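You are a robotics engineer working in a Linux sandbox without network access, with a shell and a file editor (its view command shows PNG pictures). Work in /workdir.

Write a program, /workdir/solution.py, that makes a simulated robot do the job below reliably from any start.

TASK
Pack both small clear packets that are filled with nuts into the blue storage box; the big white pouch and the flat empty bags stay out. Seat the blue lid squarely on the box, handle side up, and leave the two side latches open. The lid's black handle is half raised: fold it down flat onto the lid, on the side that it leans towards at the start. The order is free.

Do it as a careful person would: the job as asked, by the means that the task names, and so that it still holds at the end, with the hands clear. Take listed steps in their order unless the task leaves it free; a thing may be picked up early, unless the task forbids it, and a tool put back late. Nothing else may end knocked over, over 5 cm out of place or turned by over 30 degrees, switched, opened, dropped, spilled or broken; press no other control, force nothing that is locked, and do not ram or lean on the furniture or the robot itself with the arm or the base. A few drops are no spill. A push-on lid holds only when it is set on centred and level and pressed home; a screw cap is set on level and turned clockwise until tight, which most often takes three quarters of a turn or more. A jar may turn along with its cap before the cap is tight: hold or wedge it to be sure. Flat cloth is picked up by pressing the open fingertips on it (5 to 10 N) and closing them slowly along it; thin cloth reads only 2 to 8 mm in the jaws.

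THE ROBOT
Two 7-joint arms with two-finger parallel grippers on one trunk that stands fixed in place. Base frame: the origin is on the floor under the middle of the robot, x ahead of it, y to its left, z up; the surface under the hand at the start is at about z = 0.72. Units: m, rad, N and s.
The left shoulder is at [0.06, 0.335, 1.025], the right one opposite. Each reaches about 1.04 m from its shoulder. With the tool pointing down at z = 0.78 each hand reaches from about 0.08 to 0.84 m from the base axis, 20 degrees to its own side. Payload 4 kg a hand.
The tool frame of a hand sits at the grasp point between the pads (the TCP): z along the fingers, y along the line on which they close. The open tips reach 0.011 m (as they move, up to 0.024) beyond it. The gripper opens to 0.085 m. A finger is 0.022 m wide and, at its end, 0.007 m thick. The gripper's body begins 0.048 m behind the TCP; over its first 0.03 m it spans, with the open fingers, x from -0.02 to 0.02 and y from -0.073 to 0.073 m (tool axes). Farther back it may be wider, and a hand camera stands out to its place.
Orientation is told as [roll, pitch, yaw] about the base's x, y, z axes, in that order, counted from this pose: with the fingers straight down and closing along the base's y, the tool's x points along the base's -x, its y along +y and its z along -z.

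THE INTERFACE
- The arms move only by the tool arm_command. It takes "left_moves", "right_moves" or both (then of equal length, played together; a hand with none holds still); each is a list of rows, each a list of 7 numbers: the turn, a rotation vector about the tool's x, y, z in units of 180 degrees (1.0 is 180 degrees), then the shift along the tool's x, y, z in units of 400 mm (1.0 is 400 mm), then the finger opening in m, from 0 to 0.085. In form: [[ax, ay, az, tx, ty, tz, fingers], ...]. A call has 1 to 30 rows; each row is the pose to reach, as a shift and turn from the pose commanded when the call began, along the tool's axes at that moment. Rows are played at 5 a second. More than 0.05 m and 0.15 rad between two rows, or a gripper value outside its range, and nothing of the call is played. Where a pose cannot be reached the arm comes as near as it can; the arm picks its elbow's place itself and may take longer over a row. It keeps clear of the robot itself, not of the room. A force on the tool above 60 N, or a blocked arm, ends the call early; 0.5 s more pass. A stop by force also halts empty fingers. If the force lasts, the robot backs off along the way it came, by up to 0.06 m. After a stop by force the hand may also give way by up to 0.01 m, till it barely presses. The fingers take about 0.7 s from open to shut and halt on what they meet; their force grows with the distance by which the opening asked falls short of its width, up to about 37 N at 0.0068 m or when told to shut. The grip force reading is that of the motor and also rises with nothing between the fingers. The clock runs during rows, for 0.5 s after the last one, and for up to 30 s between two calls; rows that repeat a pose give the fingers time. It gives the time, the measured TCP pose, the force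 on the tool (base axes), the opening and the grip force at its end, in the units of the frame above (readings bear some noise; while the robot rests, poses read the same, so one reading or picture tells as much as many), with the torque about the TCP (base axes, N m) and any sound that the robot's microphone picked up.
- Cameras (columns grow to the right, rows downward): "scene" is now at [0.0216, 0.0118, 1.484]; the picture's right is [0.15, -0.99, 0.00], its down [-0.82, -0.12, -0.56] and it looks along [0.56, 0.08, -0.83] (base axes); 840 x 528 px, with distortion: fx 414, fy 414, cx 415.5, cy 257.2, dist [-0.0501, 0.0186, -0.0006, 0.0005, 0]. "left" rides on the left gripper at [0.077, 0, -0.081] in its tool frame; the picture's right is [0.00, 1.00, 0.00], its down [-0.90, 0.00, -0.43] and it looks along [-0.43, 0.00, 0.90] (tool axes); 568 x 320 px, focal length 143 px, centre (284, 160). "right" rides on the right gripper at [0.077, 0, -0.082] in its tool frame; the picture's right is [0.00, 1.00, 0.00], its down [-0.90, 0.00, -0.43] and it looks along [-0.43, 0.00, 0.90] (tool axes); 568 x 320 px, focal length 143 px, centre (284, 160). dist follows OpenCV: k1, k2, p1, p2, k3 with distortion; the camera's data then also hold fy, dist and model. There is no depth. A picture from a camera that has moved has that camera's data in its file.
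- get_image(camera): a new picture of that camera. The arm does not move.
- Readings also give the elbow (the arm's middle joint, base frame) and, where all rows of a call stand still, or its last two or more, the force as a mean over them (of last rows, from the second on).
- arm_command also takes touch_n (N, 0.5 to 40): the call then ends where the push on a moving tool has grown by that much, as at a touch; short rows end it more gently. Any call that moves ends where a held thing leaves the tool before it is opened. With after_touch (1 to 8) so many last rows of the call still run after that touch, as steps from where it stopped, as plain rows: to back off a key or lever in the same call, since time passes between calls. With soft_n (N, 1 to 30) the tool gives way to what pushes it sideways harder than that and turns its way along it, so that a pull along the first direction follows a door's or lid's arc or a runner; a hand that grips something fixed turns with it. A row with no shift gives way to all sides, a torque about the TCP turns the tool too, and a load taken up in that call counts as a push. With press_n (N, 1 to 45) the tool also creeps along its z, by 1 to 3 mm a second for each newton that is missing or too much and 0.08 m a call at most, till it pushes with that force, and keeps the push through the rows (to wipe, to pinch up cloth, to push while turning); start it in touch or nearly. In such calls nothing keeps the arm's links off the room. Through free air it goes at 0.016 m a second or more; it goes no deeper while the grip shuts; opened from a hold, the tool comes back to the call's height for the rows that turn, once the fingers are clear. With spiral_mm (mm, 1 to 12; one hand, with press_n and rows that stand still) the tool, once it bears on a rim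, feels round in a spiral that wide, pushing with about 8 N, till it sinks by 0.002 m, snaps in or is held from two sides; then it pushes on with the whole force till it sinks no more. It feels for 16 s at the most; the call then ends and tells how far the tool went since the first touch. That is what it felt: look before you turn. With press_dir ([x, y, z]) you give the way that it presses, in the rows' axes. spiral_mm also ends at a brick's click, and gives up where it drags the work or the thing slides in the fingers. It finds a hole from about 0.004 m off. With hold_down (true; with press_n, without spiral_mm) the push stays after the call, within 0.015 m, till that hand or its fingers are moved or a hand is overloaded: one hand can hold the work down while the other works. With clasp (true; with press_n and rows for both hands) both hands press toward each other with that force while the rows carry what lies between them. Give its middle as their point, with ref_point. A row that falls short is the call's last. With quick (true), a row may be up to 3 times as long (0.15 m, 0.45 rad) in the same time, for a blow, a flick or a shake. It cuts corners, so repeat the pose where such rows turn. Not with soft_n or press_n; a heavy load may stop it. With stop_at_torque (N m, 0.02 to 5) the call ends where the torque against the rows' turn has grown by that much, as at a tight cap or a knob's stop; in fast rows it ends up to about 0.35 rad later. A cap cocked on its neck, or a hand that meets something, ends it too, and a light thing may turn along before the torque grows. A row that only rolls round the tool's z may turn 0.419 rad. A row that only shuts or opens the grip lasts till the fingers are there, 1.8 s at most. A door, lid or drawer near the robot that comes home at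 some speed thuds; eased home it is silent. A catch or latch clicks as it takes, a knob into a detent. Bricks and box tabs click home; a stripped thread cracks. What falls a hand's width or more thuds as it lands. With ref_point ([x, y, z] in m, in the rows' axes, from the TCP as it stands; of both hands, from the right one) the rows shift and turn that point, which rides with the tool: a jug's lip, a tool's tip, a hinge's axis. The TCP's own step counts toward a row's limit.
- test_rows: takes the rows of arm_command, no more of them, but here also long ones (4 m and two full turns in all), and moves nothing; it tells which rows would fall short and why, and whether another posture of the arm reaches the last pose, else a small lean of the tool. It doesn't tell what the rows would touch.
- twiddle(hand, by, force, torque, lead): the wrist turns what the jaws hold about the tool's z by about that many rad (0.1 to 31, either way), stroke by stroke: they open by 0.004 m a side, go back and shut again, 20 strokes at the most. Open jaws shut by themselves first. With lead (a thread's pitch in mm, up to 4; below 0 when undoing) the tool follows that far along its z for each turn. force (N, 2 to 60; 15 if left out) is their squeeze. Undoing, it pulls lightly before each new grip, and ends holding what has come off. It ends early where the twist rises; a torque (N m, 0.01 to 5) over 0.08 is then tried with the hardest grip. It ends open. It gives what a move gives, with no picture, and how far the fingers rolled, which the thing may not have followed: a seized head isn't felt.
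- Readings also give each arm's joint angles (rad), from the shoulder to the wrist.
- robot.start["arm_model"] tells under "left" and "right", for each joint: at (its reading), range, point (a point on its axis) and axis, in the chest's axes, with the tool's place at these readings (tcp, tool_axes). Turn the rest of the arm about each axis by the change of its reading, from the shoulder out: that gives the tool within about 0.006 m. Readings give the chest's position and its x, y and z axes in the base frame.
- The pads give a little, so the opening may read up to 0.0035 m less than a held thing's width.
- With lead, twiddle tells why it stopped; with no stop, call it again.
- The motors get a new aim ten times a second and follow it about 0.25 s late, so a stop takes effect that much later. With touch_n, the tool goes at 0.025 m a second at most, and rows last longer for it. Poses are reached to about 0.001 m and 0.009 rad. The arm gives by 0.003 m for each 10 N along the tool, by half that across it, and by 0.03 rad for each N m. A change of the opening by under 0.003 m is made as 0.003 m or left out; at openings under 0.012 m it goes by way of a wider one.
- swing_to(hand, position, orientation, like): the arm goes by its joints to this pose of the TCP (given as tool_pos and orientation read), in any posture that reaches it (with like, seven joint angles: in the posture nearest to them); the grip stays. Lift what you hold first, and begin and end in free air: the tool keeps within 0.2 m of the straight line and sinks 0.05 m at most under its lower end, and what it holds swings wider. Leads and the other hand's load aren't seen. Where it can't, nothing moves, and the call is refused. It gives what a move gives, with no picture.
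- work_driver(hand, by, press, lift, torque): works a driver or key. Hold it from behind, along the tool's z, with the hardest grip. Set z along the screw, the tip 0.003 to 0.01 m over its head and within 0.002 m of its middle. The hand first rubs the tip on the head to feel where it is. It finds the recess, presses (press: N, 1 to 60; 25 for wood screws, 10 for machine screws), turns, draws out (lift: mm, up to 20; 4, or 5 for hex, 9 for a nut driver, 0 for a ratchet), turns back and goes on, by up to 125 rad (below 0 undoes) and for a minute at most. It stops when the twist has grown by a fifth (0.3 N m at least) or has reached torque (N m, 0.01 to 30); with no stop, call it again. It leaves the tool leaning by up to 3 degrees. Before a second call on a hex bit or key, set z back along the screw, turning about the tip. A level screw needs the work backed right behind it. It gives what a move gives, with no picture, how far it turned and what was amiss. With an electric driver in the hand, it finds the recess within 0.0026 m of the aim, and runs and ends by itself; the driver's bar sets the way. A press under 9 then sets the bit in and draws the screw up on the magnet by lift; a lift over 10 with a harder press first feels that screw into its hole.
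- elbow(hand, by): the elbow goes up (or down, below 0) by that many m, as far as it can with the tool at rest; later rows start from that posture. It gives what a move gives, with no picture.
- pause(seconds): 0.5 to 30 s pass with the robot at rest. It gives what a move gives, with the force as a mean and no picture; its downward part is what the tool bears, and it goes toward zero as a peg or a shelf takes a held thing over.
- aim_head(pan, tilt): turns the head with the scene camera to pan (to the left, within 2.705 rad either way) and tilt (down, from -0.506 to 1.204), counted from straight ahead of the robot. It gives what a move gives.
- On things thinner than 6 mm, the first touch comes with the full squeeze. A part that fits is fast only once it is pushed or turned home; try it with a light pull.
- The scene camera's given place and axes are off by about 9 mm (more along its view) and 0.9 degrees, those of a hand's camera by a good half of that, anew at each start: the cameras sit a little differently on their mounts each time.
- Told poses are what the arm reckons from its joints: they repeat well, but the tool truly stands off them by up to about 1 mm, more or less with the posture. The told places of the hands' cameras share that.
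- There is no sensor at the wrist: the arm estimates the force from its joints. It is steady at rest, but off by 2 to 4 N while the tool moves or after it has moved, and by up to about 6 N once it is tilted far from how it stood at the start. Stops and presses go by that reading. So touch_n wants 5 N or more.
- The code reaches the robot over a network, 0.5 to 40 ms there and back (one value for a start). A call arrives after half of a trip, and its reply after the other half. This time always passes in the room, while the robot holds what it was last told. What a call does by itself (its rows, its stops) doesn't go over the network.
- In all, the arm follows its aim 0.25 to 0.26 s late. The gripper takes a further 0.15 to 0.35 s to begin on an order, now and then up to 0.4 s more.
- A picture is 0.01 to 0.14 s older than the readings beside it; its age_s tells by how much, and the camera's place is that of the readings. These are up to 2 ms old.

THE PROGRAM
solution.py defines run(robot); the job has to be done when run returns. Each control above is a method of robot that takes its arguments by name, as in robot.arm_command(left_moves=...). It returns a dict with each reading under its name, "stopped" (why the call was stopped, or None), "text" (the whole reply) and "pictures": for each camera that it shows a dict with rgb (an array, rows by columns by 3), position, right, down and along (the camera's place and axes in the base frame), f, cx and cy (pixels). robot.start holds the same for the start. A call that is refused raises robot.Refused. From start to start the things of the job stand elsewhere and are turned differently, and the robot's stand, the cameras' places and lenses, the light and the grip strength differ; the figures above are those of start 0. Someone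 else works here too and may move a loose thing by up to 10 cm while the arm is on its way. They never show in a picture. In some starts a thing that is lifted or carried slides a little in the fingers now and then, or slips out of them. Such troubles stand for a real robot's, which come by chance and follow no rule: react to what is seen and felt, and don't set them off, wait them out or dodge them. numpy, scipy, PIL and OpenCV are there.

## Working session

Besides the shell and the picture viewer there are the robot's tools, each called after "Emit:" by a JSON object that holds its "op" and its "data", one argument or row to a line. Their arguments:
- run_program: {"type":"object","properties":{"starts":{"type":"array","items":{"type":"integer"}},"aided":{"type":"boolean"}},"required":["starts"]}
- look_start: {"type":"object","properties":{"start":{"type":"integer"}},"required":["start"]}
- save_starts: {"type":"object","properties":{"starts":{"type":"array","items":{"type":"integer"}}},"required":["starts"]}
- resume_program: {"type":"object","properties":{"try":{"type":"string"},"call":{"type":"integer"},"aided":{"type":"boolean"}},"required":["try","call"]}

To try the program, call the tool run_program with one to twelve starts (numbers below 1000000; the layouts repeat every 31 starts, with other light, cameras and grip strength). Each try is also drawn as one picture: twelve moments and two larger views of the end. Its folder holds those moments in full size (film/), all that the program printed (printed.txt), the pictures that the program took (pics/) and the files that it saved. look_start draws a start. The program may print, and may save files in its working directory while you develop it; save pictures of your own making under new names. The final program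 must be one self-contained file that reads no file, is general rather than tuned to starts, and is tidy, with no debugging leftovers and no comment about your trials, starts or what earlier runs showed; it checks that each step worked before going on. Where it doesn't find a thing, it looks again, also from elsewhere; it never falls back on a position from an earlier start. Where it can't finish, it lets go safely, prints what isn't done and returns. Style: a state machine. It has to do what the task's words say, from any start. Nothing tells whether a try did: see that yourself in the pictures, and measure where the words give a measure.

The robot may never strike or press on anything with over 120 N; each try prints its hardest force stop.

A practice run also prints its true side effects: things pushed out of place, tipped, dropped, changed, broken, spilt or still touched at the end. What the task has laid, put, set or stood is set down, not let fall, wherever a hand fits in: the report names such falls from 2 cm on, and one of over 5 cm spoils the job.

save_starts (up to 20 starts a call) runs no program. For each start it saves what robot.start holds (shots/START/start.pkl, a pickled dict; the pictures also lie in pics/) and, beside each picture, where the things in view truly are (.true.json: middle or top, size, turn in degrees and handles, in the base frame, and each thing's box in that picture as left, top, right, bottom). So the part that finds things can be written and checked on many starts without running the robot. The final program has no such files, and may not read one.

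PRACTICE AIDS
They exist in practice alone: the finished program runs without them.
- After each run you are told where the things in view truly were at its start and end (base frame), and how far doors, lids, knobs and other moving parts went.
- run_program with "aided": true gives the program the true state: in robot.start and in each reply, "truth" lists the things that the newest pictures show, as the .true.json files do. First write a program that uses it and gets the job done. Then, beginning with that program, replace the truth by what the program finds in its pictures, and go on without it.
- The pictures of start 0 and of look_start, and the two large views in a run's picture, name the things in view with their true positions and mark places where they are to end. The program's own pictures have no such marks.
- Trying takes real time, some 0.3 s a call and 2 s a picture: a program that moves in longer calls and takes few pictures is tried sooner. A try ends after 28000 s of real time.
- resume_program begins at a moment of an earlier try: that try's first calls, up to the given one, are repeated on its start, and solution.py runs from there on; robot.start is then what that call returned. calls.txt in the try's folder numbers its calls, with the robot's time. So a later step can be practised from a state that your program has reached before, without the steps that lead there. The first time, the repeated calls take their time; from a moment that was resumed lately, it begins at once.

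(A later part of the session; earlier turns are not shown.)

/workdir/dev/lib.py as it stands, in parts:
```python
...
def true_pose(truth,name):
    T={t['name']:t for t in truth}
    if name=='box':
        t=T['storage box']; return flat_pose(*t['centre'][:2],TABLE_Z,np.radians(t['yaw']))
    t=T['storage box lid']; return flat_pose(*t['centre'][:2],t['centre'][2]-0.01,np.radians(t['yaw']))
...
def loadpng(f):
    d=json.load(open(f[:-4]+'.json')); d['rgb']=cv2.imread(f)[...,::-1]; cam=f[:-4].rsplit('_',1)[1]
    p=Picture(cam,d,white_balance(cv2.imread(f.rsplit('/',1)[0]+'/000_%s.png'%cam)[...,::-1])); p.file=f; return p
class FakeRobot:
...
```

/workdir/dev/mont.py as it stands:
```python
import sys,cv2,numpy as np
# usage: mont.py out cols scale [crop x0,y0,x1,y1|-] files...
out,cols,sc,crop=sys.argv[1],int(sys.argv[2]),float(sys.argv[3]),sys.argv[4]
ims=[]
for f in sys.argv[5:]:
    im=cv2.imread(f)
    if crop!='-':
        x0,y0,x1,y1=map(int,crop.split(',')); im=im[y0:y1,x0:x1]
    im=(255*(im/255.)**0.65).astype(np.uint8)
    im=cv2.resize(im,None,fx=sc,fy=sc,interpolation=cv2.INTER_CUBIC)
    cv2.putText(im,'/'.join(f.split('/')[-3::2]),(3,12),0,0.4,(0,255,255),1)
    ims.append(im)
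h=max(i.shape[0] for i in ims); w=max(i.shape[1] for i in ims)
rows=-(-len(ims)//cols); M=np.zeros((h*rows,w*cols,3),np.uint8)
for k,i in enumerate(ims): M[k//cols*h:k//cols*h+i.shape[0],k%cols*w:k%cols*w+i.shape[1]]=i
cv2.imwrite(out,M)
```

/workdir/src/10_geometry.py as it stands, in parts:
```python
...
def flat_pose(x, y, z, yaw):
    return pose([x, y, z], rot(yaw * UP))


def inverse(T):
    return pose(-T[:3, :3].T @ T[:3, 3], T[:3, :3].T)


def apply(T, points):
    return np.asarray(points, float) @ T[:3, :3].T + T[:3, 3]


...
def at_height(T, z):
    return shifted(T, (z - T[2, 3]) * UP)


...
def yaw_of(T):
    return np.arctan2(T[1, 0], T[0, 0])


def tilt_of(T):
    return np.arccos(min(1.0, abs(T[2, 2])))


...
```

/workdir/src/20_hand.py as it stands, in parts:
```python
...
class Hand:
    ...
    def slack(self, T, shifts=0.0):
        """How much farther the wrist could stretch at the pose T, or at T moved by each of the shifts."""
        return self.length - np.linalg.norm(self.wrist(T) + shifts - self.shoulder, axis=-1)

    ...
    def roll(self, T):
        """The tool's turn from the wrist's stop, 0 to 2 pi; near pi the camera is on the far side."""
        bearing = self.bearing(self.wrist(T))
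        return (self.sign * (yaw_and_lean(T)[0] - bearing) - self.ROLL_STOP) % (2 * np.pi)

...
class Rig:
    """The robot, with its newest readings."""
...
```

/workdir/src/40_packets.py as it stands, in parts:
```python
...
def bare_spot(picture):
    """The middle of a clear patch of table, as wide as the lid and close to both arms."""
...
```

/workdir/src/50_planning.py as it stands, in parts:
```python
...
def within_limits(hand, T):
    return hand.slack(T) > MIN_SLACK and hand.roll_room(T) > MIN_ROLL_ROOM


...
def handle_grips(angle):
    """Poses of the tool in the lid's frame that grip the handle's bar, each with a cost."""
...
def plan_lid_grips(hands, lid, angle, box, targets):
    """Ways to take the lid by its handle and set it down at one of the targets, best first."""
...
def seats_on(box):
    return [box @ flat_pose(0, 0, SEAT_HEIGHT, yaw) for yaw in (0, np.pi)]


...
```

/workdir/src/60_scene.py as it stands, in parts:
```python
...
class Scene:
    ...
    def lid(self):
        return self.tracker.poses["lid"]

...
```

```bash
cd /workdir && sed -n '8,62p' runs/013_start5/log.txt | cut -c1-260; echo ......; sed -n '8,400p' runs/013_start3/log.txt | grep -v "find_packets" | cut -c1-200 | head -130
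```

```text
#8 t=22 SURVEY handle 56/54.8 [[0.651, 0.189, 0.75], [0.425, 0.001, 0.73]]
   #10 scene lid sup 1.00 (0.976 -0.154 0.7206 y-9.3 t0.7) err -4.3 -1.1 0.6 y-0.3
   #10 scene box sup 1.00 (0.971 0.127 0.7195 y-3.1 t0.1) err -0.2 -0.8 -0.5 y-0.1
   #10 find_packets [('(0.416 0.002 0.7400 y15.0 t0.0)', 0.99), ('(0.658 0.192 0.7400 y0.0 t0.0)', 0.77), ('(0.816 0.538 0.7400 y150.0 t0.0)', 0.31)]
#10 t=28 PICK_PACKET handle 56/54.8 [[0.651, 0.189, 0.75], [0.425, 0.001, 0.73]]
   #10 find_tub ('(0.648 0.190 0.7200 y90.0 t0.0)', 0.67)
   #12 find_packets [('(0.640 0.188 0.7450 y0.0 t0.0)', 0.72)]
   #16 left (0.672 0.188 0.7387 y-0.2 t0.0) F=[0.  1.5 0.9] w=0.0764 g=0.2 stop=in row 15 (left hand): TOUCH; the commanded pose now lies on the row's line, as far along as the tool got
   #17 left (0.673 0.188 0.7388 y0.2 t0.0) F=[-0.1  1.6  2.6] w=0.0764 g=0.6 stop=in row 2 (left hand): TOUCH; the commanded pose now lies on the row's line, as far along as the tool got
   #19 left (0.671 0.188 0.7519 y-0.2 t0.1) F=[1.4 1.2 1.7] w=0.0049 g=16.7 stop=
   #20 left (0.672 0.188 0.7910 y-0.3 t0.1) F=[ 1.7  0.9 -1.8] w=0.0046 g=16.2 stop=
   #21 left (0.671 0.189 0.9503 y-0.2 t0.0) F=[0.7 0.9 0.3] w=0.0046 g=16.3 stop=
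   release fall 0.040 (1.021 0.114 0.8111 y-12.9 t60.0) held [-0.032  0.     0.017]
#21 t=62 PACK_PACKET handle 56/54.8 [[0.655, 0.187, 0.936], [0.425, 0.001, 0.73]]
   #22 left (1.022 0.115 0.9494 y-12.7 t59.7) F=[ 2.8 -0.6 -0.4] w=0.0046 g=16.3 stop=
PACK_PACKET: the box is not where it was
#23 t=65 RECOVER handle 56/54.8 [[1.025, 0.114, 0.927], [0.425, 0.001, 0.73]]
   #24 left (1.022 0.114 0.9495 y-12.7 t59.9) F=[ 1.7  1.3 -0.4] w=0.0046 g=16.3 stop=
   #25 left (0.672 0.188 0.7926 y-0.2 t0.2) F=[ 0.2  0.3 -0.9] w=0.0046 g=16.4 stop=
   #26 left (0.671 0.189 0.7527 y-0.2 t0.2) F=[-0.4  0.4  0.6] w=0.0046 g=16.4 stop=
#27 t=74 SURVEY handle 56/54.8 [[0.652, 0.188, 0.738], [0.425, 0.001, 0.73]]
   #29 scene lid sup 1.00 (0.975 -0.154 0.7209 y-9.3 t0.6) err -4.5 -1.1 0.9 y-0.3
   #29 scene box sup 1.00 (0.971 0.127 0.7195 y-3.1 t0.1) err -0.2 -0.8 -0.5 y-0.1
   #29 find_packets [('(0.416 0.002 0.7400 y15.0 t0.0)', 0.98), ('(0.644 0.182 0.7400 y165.0 t0.0)', 0.62), ('(0.820 0.532 0.7400 y172.5 t0.0)', 0.31)]
#29 t=79 PICK_PACKET handle 56/54.8 [[0.652, 0.188, 0.738], [0.425, 0.001, 0.73]]
   #29 find_tub ('(0.648 0.190 0.7200 y90.0 t0.0)', 0.71)
   #31 find_packets [('(0.424 0.002 0.7300 y15.0 t0.0)', 0.84)]
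   #34 left (0.455 0.010 0.7349 y14.8 t0.1) F=[ 0.6 -0.8  0.1] w=0.0764 g=0.7 stop=in row 15 (left hand): TOUCH; the commanded pose now lies on the row's line, as far along as the tool got
   #35 left (0.456 0.010 0.7369 y15.2 t0.1) F=[0.4 4.1 7.5] w=0.0692 g=5.4 stop=in row 1 (left hand): TOUCH; the commanded pose now lies on the row's line, as far along as the tool got
   #36 left (0.454 0.010 0.7442 y15.2 t0.1) F=[-0.2  0.6 -0.6] w=0.0760 g=0.8 stop=in row 1 (left hand): the held thing left the tool; the commanded pose is now the measured one
PICK_PACKET: the left hand did not arrive: stopped in row 1 (left hand): the held thing left the tool; the commanded pose is now the measured one
#36 t=95 RECOVER handle 56/54.8 [[0.652, 0.188, 0.738], [0.425, 0.001, 0.729]]
#36 t=95 SURVEY handle 56/54.8 [[0.652, 0.188, 0.738], [0.425, 0.001, 0.729]]
   #38 scene lid sup 1.00 (0.975 -0.154 0.7212 y-9.3 t0.6) err -4.8 -1.1 1.2 y-0.3
   #38 scene box sup 1.00 (0.971 0.127 0.7194 y-3.1 t0.1) err -0.1 -0.8 -0.6 y-0.1
   #38 find_packets [('(0.416 0.000 0.7400 y15.0 t0.0)', 0.97), ('(0.644 0.182 0.7400 y165.0 t0.0)', 0.61), ('(0.816 0.536 0.7400 y150.0 t0.0)', 0.33)]
#38 t=100 PICK_PACKET handle 56/54.8 [[0.652, 0.188, 0.738], [0.425, 0.001, 0.729]]
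   #38 find_tub ('(0.648 0.190 0.7200 y90.0 t0.0)', 0.68)
   #40 find_packets [('(0.424 0.004 0.7300 y22.5 t0.0)', 0.87)]
   #43 left (0.454 0.015 0.7359 y22.4 t0.8) F=[-0.1  0.6  3.5] w=0.0764 g=0.7 stop=in row 15 (left hand): TOUCH; the commanded pose now lies on the row's line, as far along as the tool got
   #44 left (0.455 0.014 0.7349 y22.2 t0.4) F=[ 0.5 -1.7  7.6] w=0.0771 g=3.6 stop=
   #46 left (0.454 0.017 0.7468 y22.7 t0.5) F=[ 2.3 -1.5  5.6] w=0.0065 g=11.2 stop=
   #47 left (0.452 0.019 0.7823 y22.7 t0.9) F=[ 1.5  0.3 -1. ] w=0.0061 g=10.3 stop=
   #48 left (0.452 0.019 0.9505 y22.7 t0.9) F=[ 0.9  0.2 -1. ] w=0.0061 g=10.4 stop=
   release fall 0.040 (1.022 0.114 0.8111 y-12.9 t60.0) held [-0.032 -0.     0.017]
#48 t=126 PACK_PACKET handle 56/54.8 [[0.652, 0.188, 0.738], [0.431, 0.012, 0.934]]
   #49 left (1.022 0.113 0.9490 y-13.1 t59.9) F=[ 3.1 -0.2  0.7] w=0.0061 g=9.7 stop=
PACK_PACKET: the box is not where it was
#50 t=131 RECOVER handle 56/54.8 [[0.652, 0.188, 0.738], [1.025, 0.115, 0.921]]
   #51 left (1.022 0.113 0.9493 y-13.1 t59.9) F=[ 3.1 -0.2  0.8] w=0.0061 g=10.4 stop=
   #52 left (0.454 0.016 0.7878 y22.6 t0.3) F=[ 0.6 -0.5  0.7] w=0.0061 g=9.6 stop=
   #53 left (0.453 0.017 0.7472 y22.6 t0.5) F=[0.7 1.4 1.7] w=0.0061 g=10.3 stop=
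#54 t=142 SURVEY handle 56/54.8 [[0.652, 0.188, 0.738], [0.429, 0.012, 0.732]]
   #56 scene lid sup 1.00 (0.975 -0.154 0.7214 y-9.3 t0.6) err -4.9 -1.1 1.4 y-0.3
   #56 scene box sup 1.00 (0.971 0.127 0.7194 y-3.1 t0.1) err -0.1 -0.8 -0.6 y-0.1
......
#8 t=22 SURVEY handle 55/54.8 [[0.651, 0.139, 0.75], [0.325, 0.156, 0.73]]
   #10 scene lid sup 1.00 (0.881 -0.202 0.7200 y9.5 t0.2) err 0.5 -0.9 0.0 y0.5
   #10 scene box sup 0.90 (0.888 0.094 0.7199 y90.5 t0.0) err -0.5 0.4 -0.1 y0.5
#10 t=26 PICK_PACKET handle 55/54.8 [[0.651, 0.139, 0.75], [0.325, 0.156, 0.73]]
   #10 find_tub ('(0.648 0.140 0.7200 y90.0 t0.0)', 0.66)
   #16 left (0.674 0.140 0.7390 y0.2 t4.7) F=[-0.9 -0.7  1.4] w=0.0763 g=0.5 stop=in row 15 (left hand): TOUCH; the commanded pose now lies on the row's line, as far along as the tool got
   #17 left (0.673 0.140 0.7388 y0.2 t5.2) F=[-0.4 -0.2  0.6] w=0.0763 g=0.1 stop=in row 2 (left hand): TOUCH; the commanded pose now lies on the row's line, as far along as the tool got
   #19 left (0.671 0.140 0.7518 y-0.3 t5.3) F=[-0.1  0.2  0.8] w=0.0068 g=7.0 stop=
   #20 left (0.671 0.140 0.7918 y-0.3 t5.3) F=[-0.1 -0.5 -2.4] w=0.0068 g=7.2 stop=
   #21 left (0.671 0.140 0.9501 y-0.3 t5.1) F=[ 0.4 -0.4 -2.2] w=0.0068 g=6.1 stop=
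   release fall 0.012 (0.925 0.114 0.7774 y-1.2 t35.0) held [-0.0314  0.      0.0152]
#21 t=59 PACK_PACKET handle 55/54.8 [[0.655, 0.139, 0.932], [0.325, 0.156, 0.73]]
   #22 left (0.908 0.120 0.9495 y-1.3 t34.7) F=[ 0.8 -1.3 -0.3] w=0.0068 g=6.6 stop=
   #23 left box sup 0.47 (0.889 0.094 0.7200 y90.5 t0.0) err -0.4 0.4 -0.0 y0.5
   #24 left (0.916 0.117 0.9224 y-0.9 t35.6) F=[ 1.3 -1.6 -0.5] w=0.0068 g=6.7 stop=
   #25 left (0.924 0.115 0.7744 y-1.3 t34.6) F=[ 1.4 -1.8  1.4] w=0.0068 g=6.0 stop=
   #29 left box sup 0.47 (0.889 0.094 0.7200 y90.5 t0.0) err -0.4 0.5 0.0 y0.5
   #29 film_in_box 1.17
#29 t=74 SURVEY handle 55/54.8 [[0.921, 0.114, 0.736], [0.325, 0.156, 0.73]]
   #31 scene lid sup 1.00 (0.880 -0.202 0.7201 y9.5 t0.3) err 0.1 -1.2 0.1 y0.5
   #31 scene box sup 0.91 (0.889 0.094 0.7200 y90.5 t0.0) err -0.4 0.5 0.0 y0.5
#31 t=79 PICK_PACKET handle 55/54.8 [[0.921, 0.114, 0.736], [0.325, 0.156, 0.73]]
   #31 find_tub ('(0.544 -0.004 0.7200 y90.0 t0.0)', 0.38)
   #36 left (0.342 0.148 0.7342 y-22.2 t0.2) F=[-0.3  0.4  3.5] w=0.0763 g=0.3 stop=in row 15 (left hand): TOUCH; the commanded pose now lies on the row's line, as far along as the tool got
   #37 left (0.343 0.148 0.7353 y-22.2 t0.0) F=[-1.1 -0.5  8.6] w=0.0727 g=7.3 stop=in row 1 (left hand): TOUCH; the commanded pose now lies on the row's line, as far along as the tool got
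   #39 left (0.342 0.148 0.7468 y-22.5 t0.0) F=[-1.4 -1.3  0.4] w=0.0043 g=15.2 stop=
   #40 left (0.342 0.149 0.7863 y-22.5 t0.0) F=[-0.6 -0.5 -1. ] w=0.0043 g=15.6 stop=
   #41 left (0.342 0.148 0.9506 y-22.5 t0.1) F=[ 0.2  0.1 -1.4] w=0.0043 g=15.4 stop=
   release fall 0.012 (0.907 0.112 0.7837 y-16.2 t30.0) held [-0.02   0.     0.017]
#41 t=103 PACK_PACKET handle 55/54.8 [[0.921, 0.114, 0.736], [0.326, 0.153, 0.934]]
   #42 left (0.887 0.118 0.9482 y-16.3 t29.6) F=[ 1.8 -2.3 -0.1] w=0.0043 g=14.6 stop=
   #43 left box sup 0.58 (0.889 0.094 0.7200 y90.5 t0.0) err -0.4 0.5 -0.0 y0.5
   #44 left (0.893 0.114 0.9161 y-16.0 t30.2) F=[ 1.5 -0.8  1.2] w=0.0043 g=14.7 stop=
   #45 left (0.908 0.112 0.7879 y-16.5 t30.1) F=[ 1.1 -1.8 -0.3] w=0.0043 g=14.8 stop=
   #49 left box sup 0.71 (0.889 0.095 0.7199 y90.5 t0.0) err -0.4 0.5 -0.1 y0.5
   #49 film_in_box 1.18
#49 t=121 SURVEY handle 55/54.8 [[0.921, 0.114, 0.736], [0.9, 0.114, 0.755]]
   #51 scene lid sup 1.00 (0.880 -0.202 0.7202 y9.5 t0.3) err 0.0 -1.3 0.2 y0.5
   #51 scene box sup 0.91 (0.889 0.095 0.7199 y90.5 t0.1) err -0.4 0.5 -0.1 y0.5
#51 t=126 PICK_LID handle 55/54.8 [[0.921, 0.114, 0.736], [0.9, 0.114, 0.755]]
   plan right cost 1.06 grip (0.874 -0.182 0.7720 y9.5 t25.4) to (0.425 -0.015 0.7200 y90.5 t0.0)
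   #53 right lid sup 0.98 (0.880 -0.202 0.7197 y9.5 t0.2) err 0.1 -0.9 -0.3 y0.5
   #55 right lid sup 1.00 (0.879 -0.201 0.7199 y9.5 t0.2) err -0.6 -0.4 -0.1 y0.5
   plan right cost 1.06 grip (0.873 -0.182 0.7720 y9.4 t25.2) to (0.425 -0.015 0.7200 y90.4 t0.0)
   #57 right lid sup 0.76 (0.879 -0.201 0.7198 y9.5 t0.2) err -0.6 -0.4 -0.2 y0.5
   #59 right (0.872 -0.182 0.7699 y9.5 t25.0) F=[1.4 0.6 2. ] w=0.0353 g=0.1 stop=
   #60 right (0.872 -0.181 0.7701 y9.4 t25.1) F=[1.1 0.5 1.9] w=0.0094 g=31.9 stop=
   #61 right (0.872 -0.182 0.7995 y9.5 t25.0) F=[-0.4  1.4 -1.6] w=0.0094 g=31.6 stop=
   #62 right (0.872 -0.181 0.9309 y9.5 t25.0) F=[-0.3  0.4  0.1] w=0.0094 g=31.9 stop=
   #63 right lid sup 0.58 (0.879 -0.203 0.8787 y10.2 t0.9) err -0.7 -1.6 -1.3 y0.2
#63 t=150 REST_LID handle 56/54.9 [[0.921, 0.114, 0.736], [0.9, 0.114, 0.755]]
   #64 right (0.402 -0.018 0.9284 y90.1 t24.9) F=[1.5 0.4 1. ] w=0.0094 g=32.3 stop=
   #65 right lid sup 0.65 (0.418 -0.014 0.8728 y90.2 t6.5) err 0.5 -0.2 -1.2 y0.2
   #66 right (0.403 -0.019 0.8340 y93.7 t26.2) F=[ 2.1 -0.9  0.9] w=0.0094 g=32.1 stop=
   #67 right (0.404 -0.019 0.7725 y93.2 t26.0) F=[-0.4  0.7  3.6] w=0.0094 g=31.8 stop=
#69 t=162 SURVEY handle 56/58.7 [[0.921, 0.114, 0.736], [0.9, 0.114, 0.755]]
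   #71 scene lid sup 1.00 (0.422 -0.013 0.7217 y90.0 t0.6) err -2.5 0.7 1.7 y0.0
   #71 scene box sup 0.91 (0.889 0.095 0.7197 y90.4 t0.1) err -0.3 0.6 -0.3 y0.4
#71 t=166 PICK_LID handle 59/58.7 [[0.921, 0.114, 0.736], [0.9, 0.114, 0.755]]
   plan left cost 0.59 grip (0.400 -0.012 0.7748 y-96.4 t29.5) to (0.889 0.095 0.8327 y90.4 t0.1)
   #73 left lid sup 0.95 (0.424 -0.014 0.7206 y90.1 t0.4) err -0.3 0.4 0.6 y0.1
   #75 left lid sup 1.00 (0.423 -0.014 0.7209 y90.1 t0.3) err -0.6 0.4 0.9 y0.1
   plan left cost 0.59 grip (0.402 -0.012 0.7739 y-96.4 t29.7) to (0.889 0.094 0.8325 y90.4 t0.1)
   #77 left lid sup 0.83 (0.423 -0.013 0.7202 y90.1 t0.1) err -0.8 0.5 0.2 y0.1
   #79 left (0.402 -0.012 0.7737 y-96.3 t30.0) F=[-0.1 -1.1  2.5] w=0.0349 g=0.0 stop=
   #80 left (0.402 -0.012 0.7737 y-96.5 t30.0) F=[ 0.1 -0.7  2.3] w=0.0094 g=32.4 stop=
   #81 left (0.402 -0.012 0.8030 y-96.5 t30.0) F=[ 2.3 -1.  -1.7] w=0.0094 g=31.6 stop=
   #82 left (0.402 -0.011 0.9335 y-96.3 t30.1) F=[ 1.1 -0.8 -0.8] w=0.0094 g=31.1 stop=
   #83 left lid sup 0.64 (0.424 -0.013 0.8793 y90.3 t0.5) err 0.7 -0.1 -0.7 y0.3
#83 t=190 SEAT_LID handle 59/60.1 [[0.921, 0.114, 0.736], [0.9, 0.114, 0.755]]
   #84 left (0.868 0.093 0.9349 y-96.4 t29.6) F=[ 1.1 -0.8  0. ] w=0.0094 g=32.2 stop=
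   #85 left lid sup 0.67 (0.890 0.091 0.8804 y90.3 t1.0) err 0.5 0.1 -1.6 y0.3
   #86 left (0.868 0.098 0.9065 y-96.1 t29.1) F=[ 2.3 -0.7 -0.8] w=0.0094 g=32.1 stop=
   #87 left lid sup 0.59 (0.889 0.095 0.8518 y90.4 t0.1) err 0.2 -0.1 -1.2 y0.4
   #88 scene lid sup 0.52 (0.889 0.095 0.8519 y90.4 t0.1) err 0.2 0.0 -1.1 y0.4
   #89 left (0.868 0.097 0.9051 y-96.1 t29.1) F=[ 2.3 -1.3 -1. ] w=0.0094 g=32.1 stop=
   #90 left lid sup 0.59 (0.889 0.095 0.8500 y90.3 t0.2) err 0.3 -0.4 -1.0 y0.3
   #91 scene lid sup 0.52 (0.889 0.095 0.8501 y90.3 t0.2) err 0.3 -0.3 -0.9 y0.3
   #92 left (0.868 0.096 0.8867 y-95.7 t29.0) F=[ 1.  -2.   2.7] w=0.0094 g=31.7 stop=
   #93 left lid sup 0.59 (0.889 0.094 0.8314 y90.8 t0.1) err 0.0 -0.2 -1.6 y-0.2
#95 t=202 CHECK_LID handle 59/60.2 []
   #97 left lid sup 0.73 (0.889 0.094 0.8320 y90.8 t0.1) err -0.5 -0.2 -1.0 y-0.2
   #99 left lid sup 0.80 (0.889 0.094 0.8323 y90.8 t0.2) err -0.4 0.1 -0.7 y-0.2
#99 t=208 FOLD_HANDLE handle 62/60.2 []
   #100 left (0.817 0.099 0.9487 y14.8 t22.5) F=[ 1.2 -0.3  1.5] w=0.0000 g=24.3 stop=
   #101 left (0.867 0.096 0.9310 y-16.8 t27.3) F=[ 1.6 -1.8  0.3] w=0.0000 g=23.5 stop=
   #102 left (0.847 0.094 0.8771 y-16.9 t27.9) F=[ 1.  -2.3  4. ] w=0.0000 g=23.9 stop=
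   #103 left (0.848 0.094 0.9163 y-17.0 t27.8) F=[ 1.8 -0.2 -0.3] w=0.0000 g=23.8 stop=
#103 t=217 CHECK_LID handle 62/-0.0 []
   #105 left lid sup 0.72 (0.889 0.094 0.8324 y90.7 t0.2) err -2.7 0.8 -0.6 y0.7
   #107 left lid sup 0.79 (0.890 0.094 0.8324 y90.7 t0.2) err -2.0 0.8 -0.6 y0.7
#107 t=224 FOLD_HANDLE handle 17/-0.0 []
   #108 left (0.818 0.099 0.9494 y14.8 t22.2) F=[ 1.7 -0.7  1.1] w=0.0000 g=25.3 stop=
   #109 left (0.851 0.095 0.9092 y-16.7 t25.1) F=[ 1.3 -0.7  0.9] w=0.0000 g=25.9 stop=
   #110 left (0.850 0.094 0.8774 y-17.2 t25.3) F=[-0.2 -1.3  6.2] w=0.0000 g=26.2 stop=
   #111 left (0.849 0.095 0.9129 y-17.2 t25.0) F=[ 2.  -1.  -0.3] w=0.0000 g=25.4 stop=
#111 t=232 CHECK_LID handle 17/-0.0 []
   #113 left lid sup 0.73 (0.890 0.094 0.8324 y90.6 t0.2) err -1.7 0.6 -0.6 y0.6
   #115 left lid sup 0.78 (0.891 0.094 0.8324 y90.6 t0.2) err -1.3 0.7 -0.6 y0.6
#115 t=240 FOLD_HANDLE handle 16/-0.0 []
   #116 left (0.819 0.100 0.9505 y14.8 t22.3) F=[ 2.1 -0.7  0.7] w=0.0000 g=18.7 stop=
   #117 left (0.851 0.095 0.9089 y-16.7 t25.0) F=[ 1.6 -1.1  0.3] w=0.0000 g=18.9 stop=
   #118 left (0.851 0.093 0.8776 y-17.2 t25.5) F=[-0.8 -1.3  8.5] w=0.0000 g=18.7 stop=
   #119 left (0.850 0.093 0.9095 y-17.2 t25.0) F=[ 2.5 -0.6 -0.9] w=0.0000 g=18.5 stop=
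#119 t=248 CHECK_LID handle 16/-0.0 []
   #121 left lid sup 0.73 (0.891 0.094 0.8324 y90.6 t0.2) err -2.2 0.6 -0.6 y0.6
   #123 left lid sup 0.80 (0.891 0.094 0.8324 y90.6 t0.2) err -2.0 0.6 -0.6 y0.6
#123 t=256 FOLD_HANDLE handle 15/-0.0 []
   #124 left (0.820 0.100 0.9500 y15.0 t22.6) F=[ 1.3 -0.3 -0.7] w=0.0000 g=25.1 stop=
   #125 left (0.852 0.095 0.9080 y-16.8 t24.9) F=[ 1.5 -1.9  2.8] w=0.0000 g=25.3 stop=
   #126 left (0.851 0.094 0.8773 y-17.0 t25.4) F=[-1.8  0.2 11.6] w=0.0000 g=22.0 stop=
   #127 left (0.851 0.094 0.9067 y-17.0 t24.8) F=[ 0.5 -0.8 -0.8] w=0.0000 g=24.6 stop=
#127 t=264 CHECK_LID handle 15/-0.0 []
   #129 left lid sup 0.73 (0.891 0.093 0.8324 y90.5 t0.2) err -2.8 1.4 -0.6 y0.5
   #131 left lid sup 0.79 (0.891 0.093 0.8323 y90.5 t0.2) err -2.5 1.5 -0.7 y0.5
#131 t=271 FOLD_HANDLE handle 18/-0.0 []
   #132 left (0.820 0.098 0.9490 y14.9 t22.5) F=[ 1.2 -0.9  1.2] w=0.0000 g=22.6 stop=
   #133 left (0.852 0.094 0.9099 y-16.9 t25.0) F=[ 1.6 -1.8  0.8] w=0.0000 g=22.3 stop=
   #134 left (0.853 0.094 0.8773 y-16.8 t25.8) F=[-1.9  0.2 13. ] w=0.0000 g=21.8 stop=
   #135 left (0.852 0.093 0.9032 y-16.9 t25.1) F=[ 1.8 -0.5  0.7] w=0.0000 g=22.7 stop=
#135 t=280 CHECK_LID handle 18/-0.0 []
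   #137 left lid sup 0.73 (0.892 0.093 0.8323 y90.5 t0.2) err -3.3 1.4 -0.7 y0.5
   #139 left lid sup 0.80 (0.892 0.093 0.8324 y90.5 t0.2) err -3.1 1.4 -0.6 y0.5
#139 t=288 FOLD_HANDLE handle 19/-0.0 []
   #140 left (0.821 0.099 0.9491 y15.1 t22.6) F=[ 0.9 -2.   0.7] w=0.0000 g=23.7 stop=
   #141 left (0.853 0.094 0.9097 y-16.8 t25.0) F=[ 2.  -1.4  1.7] w=0.0000 g=23.7 stop=
   #142 left (0.853 0.093 0.8766 y-16.8 t26.1) F=[-0.6 -1.9 15.5] w=0.0000 g=21.9 stop=
   #143 left (0.852 0.094 0.9013 y-16.9 t25.1) F=[ 2.8 -1.5 -1.1] w=0.0000 g=24.0 stop=
FOLD_HANDLE: the left hand did not arrive: out of reach
#143 t=296 RECOVER handle 19/-0.0 []
```

```bash
cd /workdir && ls runs/013_start3/pics/*_left.png | xargs -n1 basename | tr '\n' ' '; grep -h film_in runs/013*/log.txt; grep -n "PICK_LID" -B4 runs/013_start27/log.txt | head -8 | cut -c1-200; L=($(ls runs/013_start3/pics/*_left.png)); python dev/mont.py /tmp/m.png 3 0.9 - ${L[4]} ${L[5]} ${L[8]} ${L[20]} ${L[21]} $(ls runs/013_start5/pics/*_left.png | sed -n 5p)
```

```text
000_left.png 008_left.png 010_left.png 016_left.png 031_left.png 038_left.png 044_left.png 057_left.png 064_left.png 093_left.png 096_left.png 098_left.png 105_left.png 107_left.png 109_left.png 112_left.png 115_left.png 119_left.png 122_left.png 129_left.png 131_left.png 138_left.png 140_left.png 147_left.png 149_left.png 156_left.png 158_left.png 165_left.png 167_left.png 176_left.png 178_left.png 187_left.png 189_left.png 198_left.png 200_left.png 204_left.png 206_left.png 210_left.png 212_left.png 216_left.png 218_left.png    #30 film_in_box 1.14
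   #50 film_in_box 1.28
   #29 film_in_box 1.17
   #49 film_in_box 1.18
   #29 film_in_box 1.21
   #49 film_in_box 1.12
49-#50 t=113 SURVEY handle 55/54.8 [[0.897, 0.099, 0.736], [0.895, 0.147, 0.74]]
50-   #52 scene lid sup 1.00 (0.960 -0.183 0.7204 y-38.8 t0.2) err -0.5 -2.0 0.4 y-0.8
51-   #52 scene box sup 0.90 (0.871 0.125 0.7197 y-83.2 t0.0) err 0.6 0.0 -0.3 y-0.2
52-   #52 find_packets []
53:#52 t=117 PICK_LID handle 55/54.8 [[0.897, 0.099, 0.736], [0.895, 0.147, 0.74]]
54:PICK_LID: the lid's handle is out of reach
--
56-#52 t=117 SURVEY handle 55/54.8 [[0.897, 0.099, 0.736], [0.895, 0.147, 0.74]]
```

View /tmp/m.png

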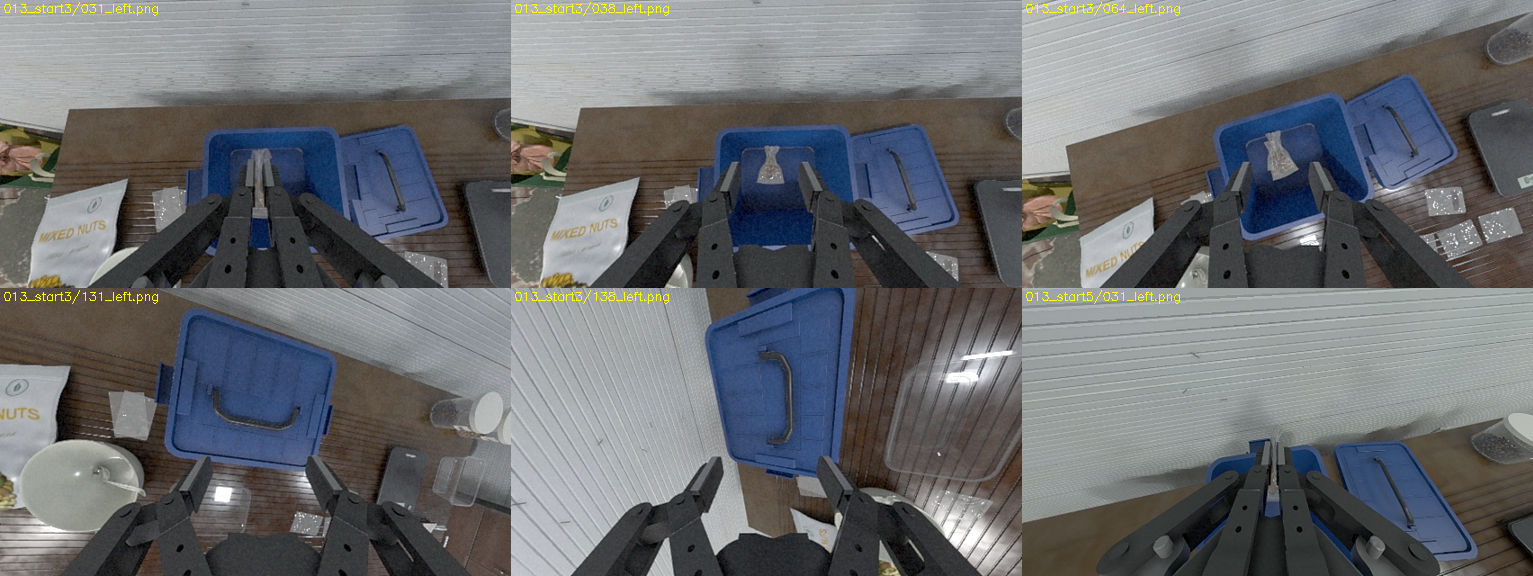

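```bash
cd /workdir && cat > /tmp/a.py <<'EOF'
exec(open('/workdir/dev/lib.py').read())
def lidpose(r):
    T={t['name']:t for t in r.truth}; lid=true_pose(r.truth,'lid'); lid=at_height(lid,0.72)
    h=np.array(T['storage box handle']['centre'])
    if apply(inverse(lid),h)[1]<0: lid=lid@flat_pose(0,0,0,np.pi)
    return lid
r=FakeRobot(27); rig=Rig(r); box=true_pose(r.truth,'box'); lid=lidpose(r)
p=loadpng(sorted(glob.glob('runs/013_start27/pics/*_scene.png'))[-1]); spot=bare_spot(p); print(spot)
for ang in (50,53,55,58,62):
  gs=handle_grips(np.radians(ang))
  for h in rig.hands:
    ok=[(c,g) for c,g in gs if within_limits(h,lid@g)]
    print(ang,h.side,len(gs),len(ok),'max slack %.3f'%max(h.slack(lid@g) for c,g in gs),[ (round(np.degrees(tilt_of(g))),round(h.roll(lid@g),2),round(h.slack(lid@g),3)) for c,g in ok][:6])
  for seat in seats_on(box):
    rest=flat_pose(*spot,0.72,yaw_of(seat))
    print('   ',len(plan_lid_grips(rig.hands,lid,np.radians(ang),box,[rest])),len(plan_lid_grips(rig.hands,rest,np.radians(ang),box,[seat])))
EOF
python /tmp/a.py
```

```text
[0.42  0.005]
50 left 290 0 max slack -0.054 []
50 right 290 0 max slack 0.000 []
    0 13
    0 0
53 left 322 0 max slack -0.054 []
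53 right 322 0 max slack 0.002 []
    0 20
    0 5
55 left 330 0 max slack -0.054 []
55 right 330 1 max slack 0.013 [(45, np.float64(4.5), np.float64(0.013))]
    1 22
    0 7
58 left 370 0 max slack -0.053 []
58 right 370 2 max slack 0.030 [(45, np.float64(4.5), np.float64(0.014)), (50, np.float64(4.56), np.float64(0.03))]
    2 32
    0 15
62 left 410 0 max slack -0.053 []
62 right 410 4 max slack 0.045 [(45, np.float64(4.5), np.float64(0.016)), (45, np.float64(4.43), np.float64(0.03)), (50, np.float64(4.55), np.float64(0.032)), (55, np.float64(4.62), np.float64(0.045))]
    4 46
    0 26
```

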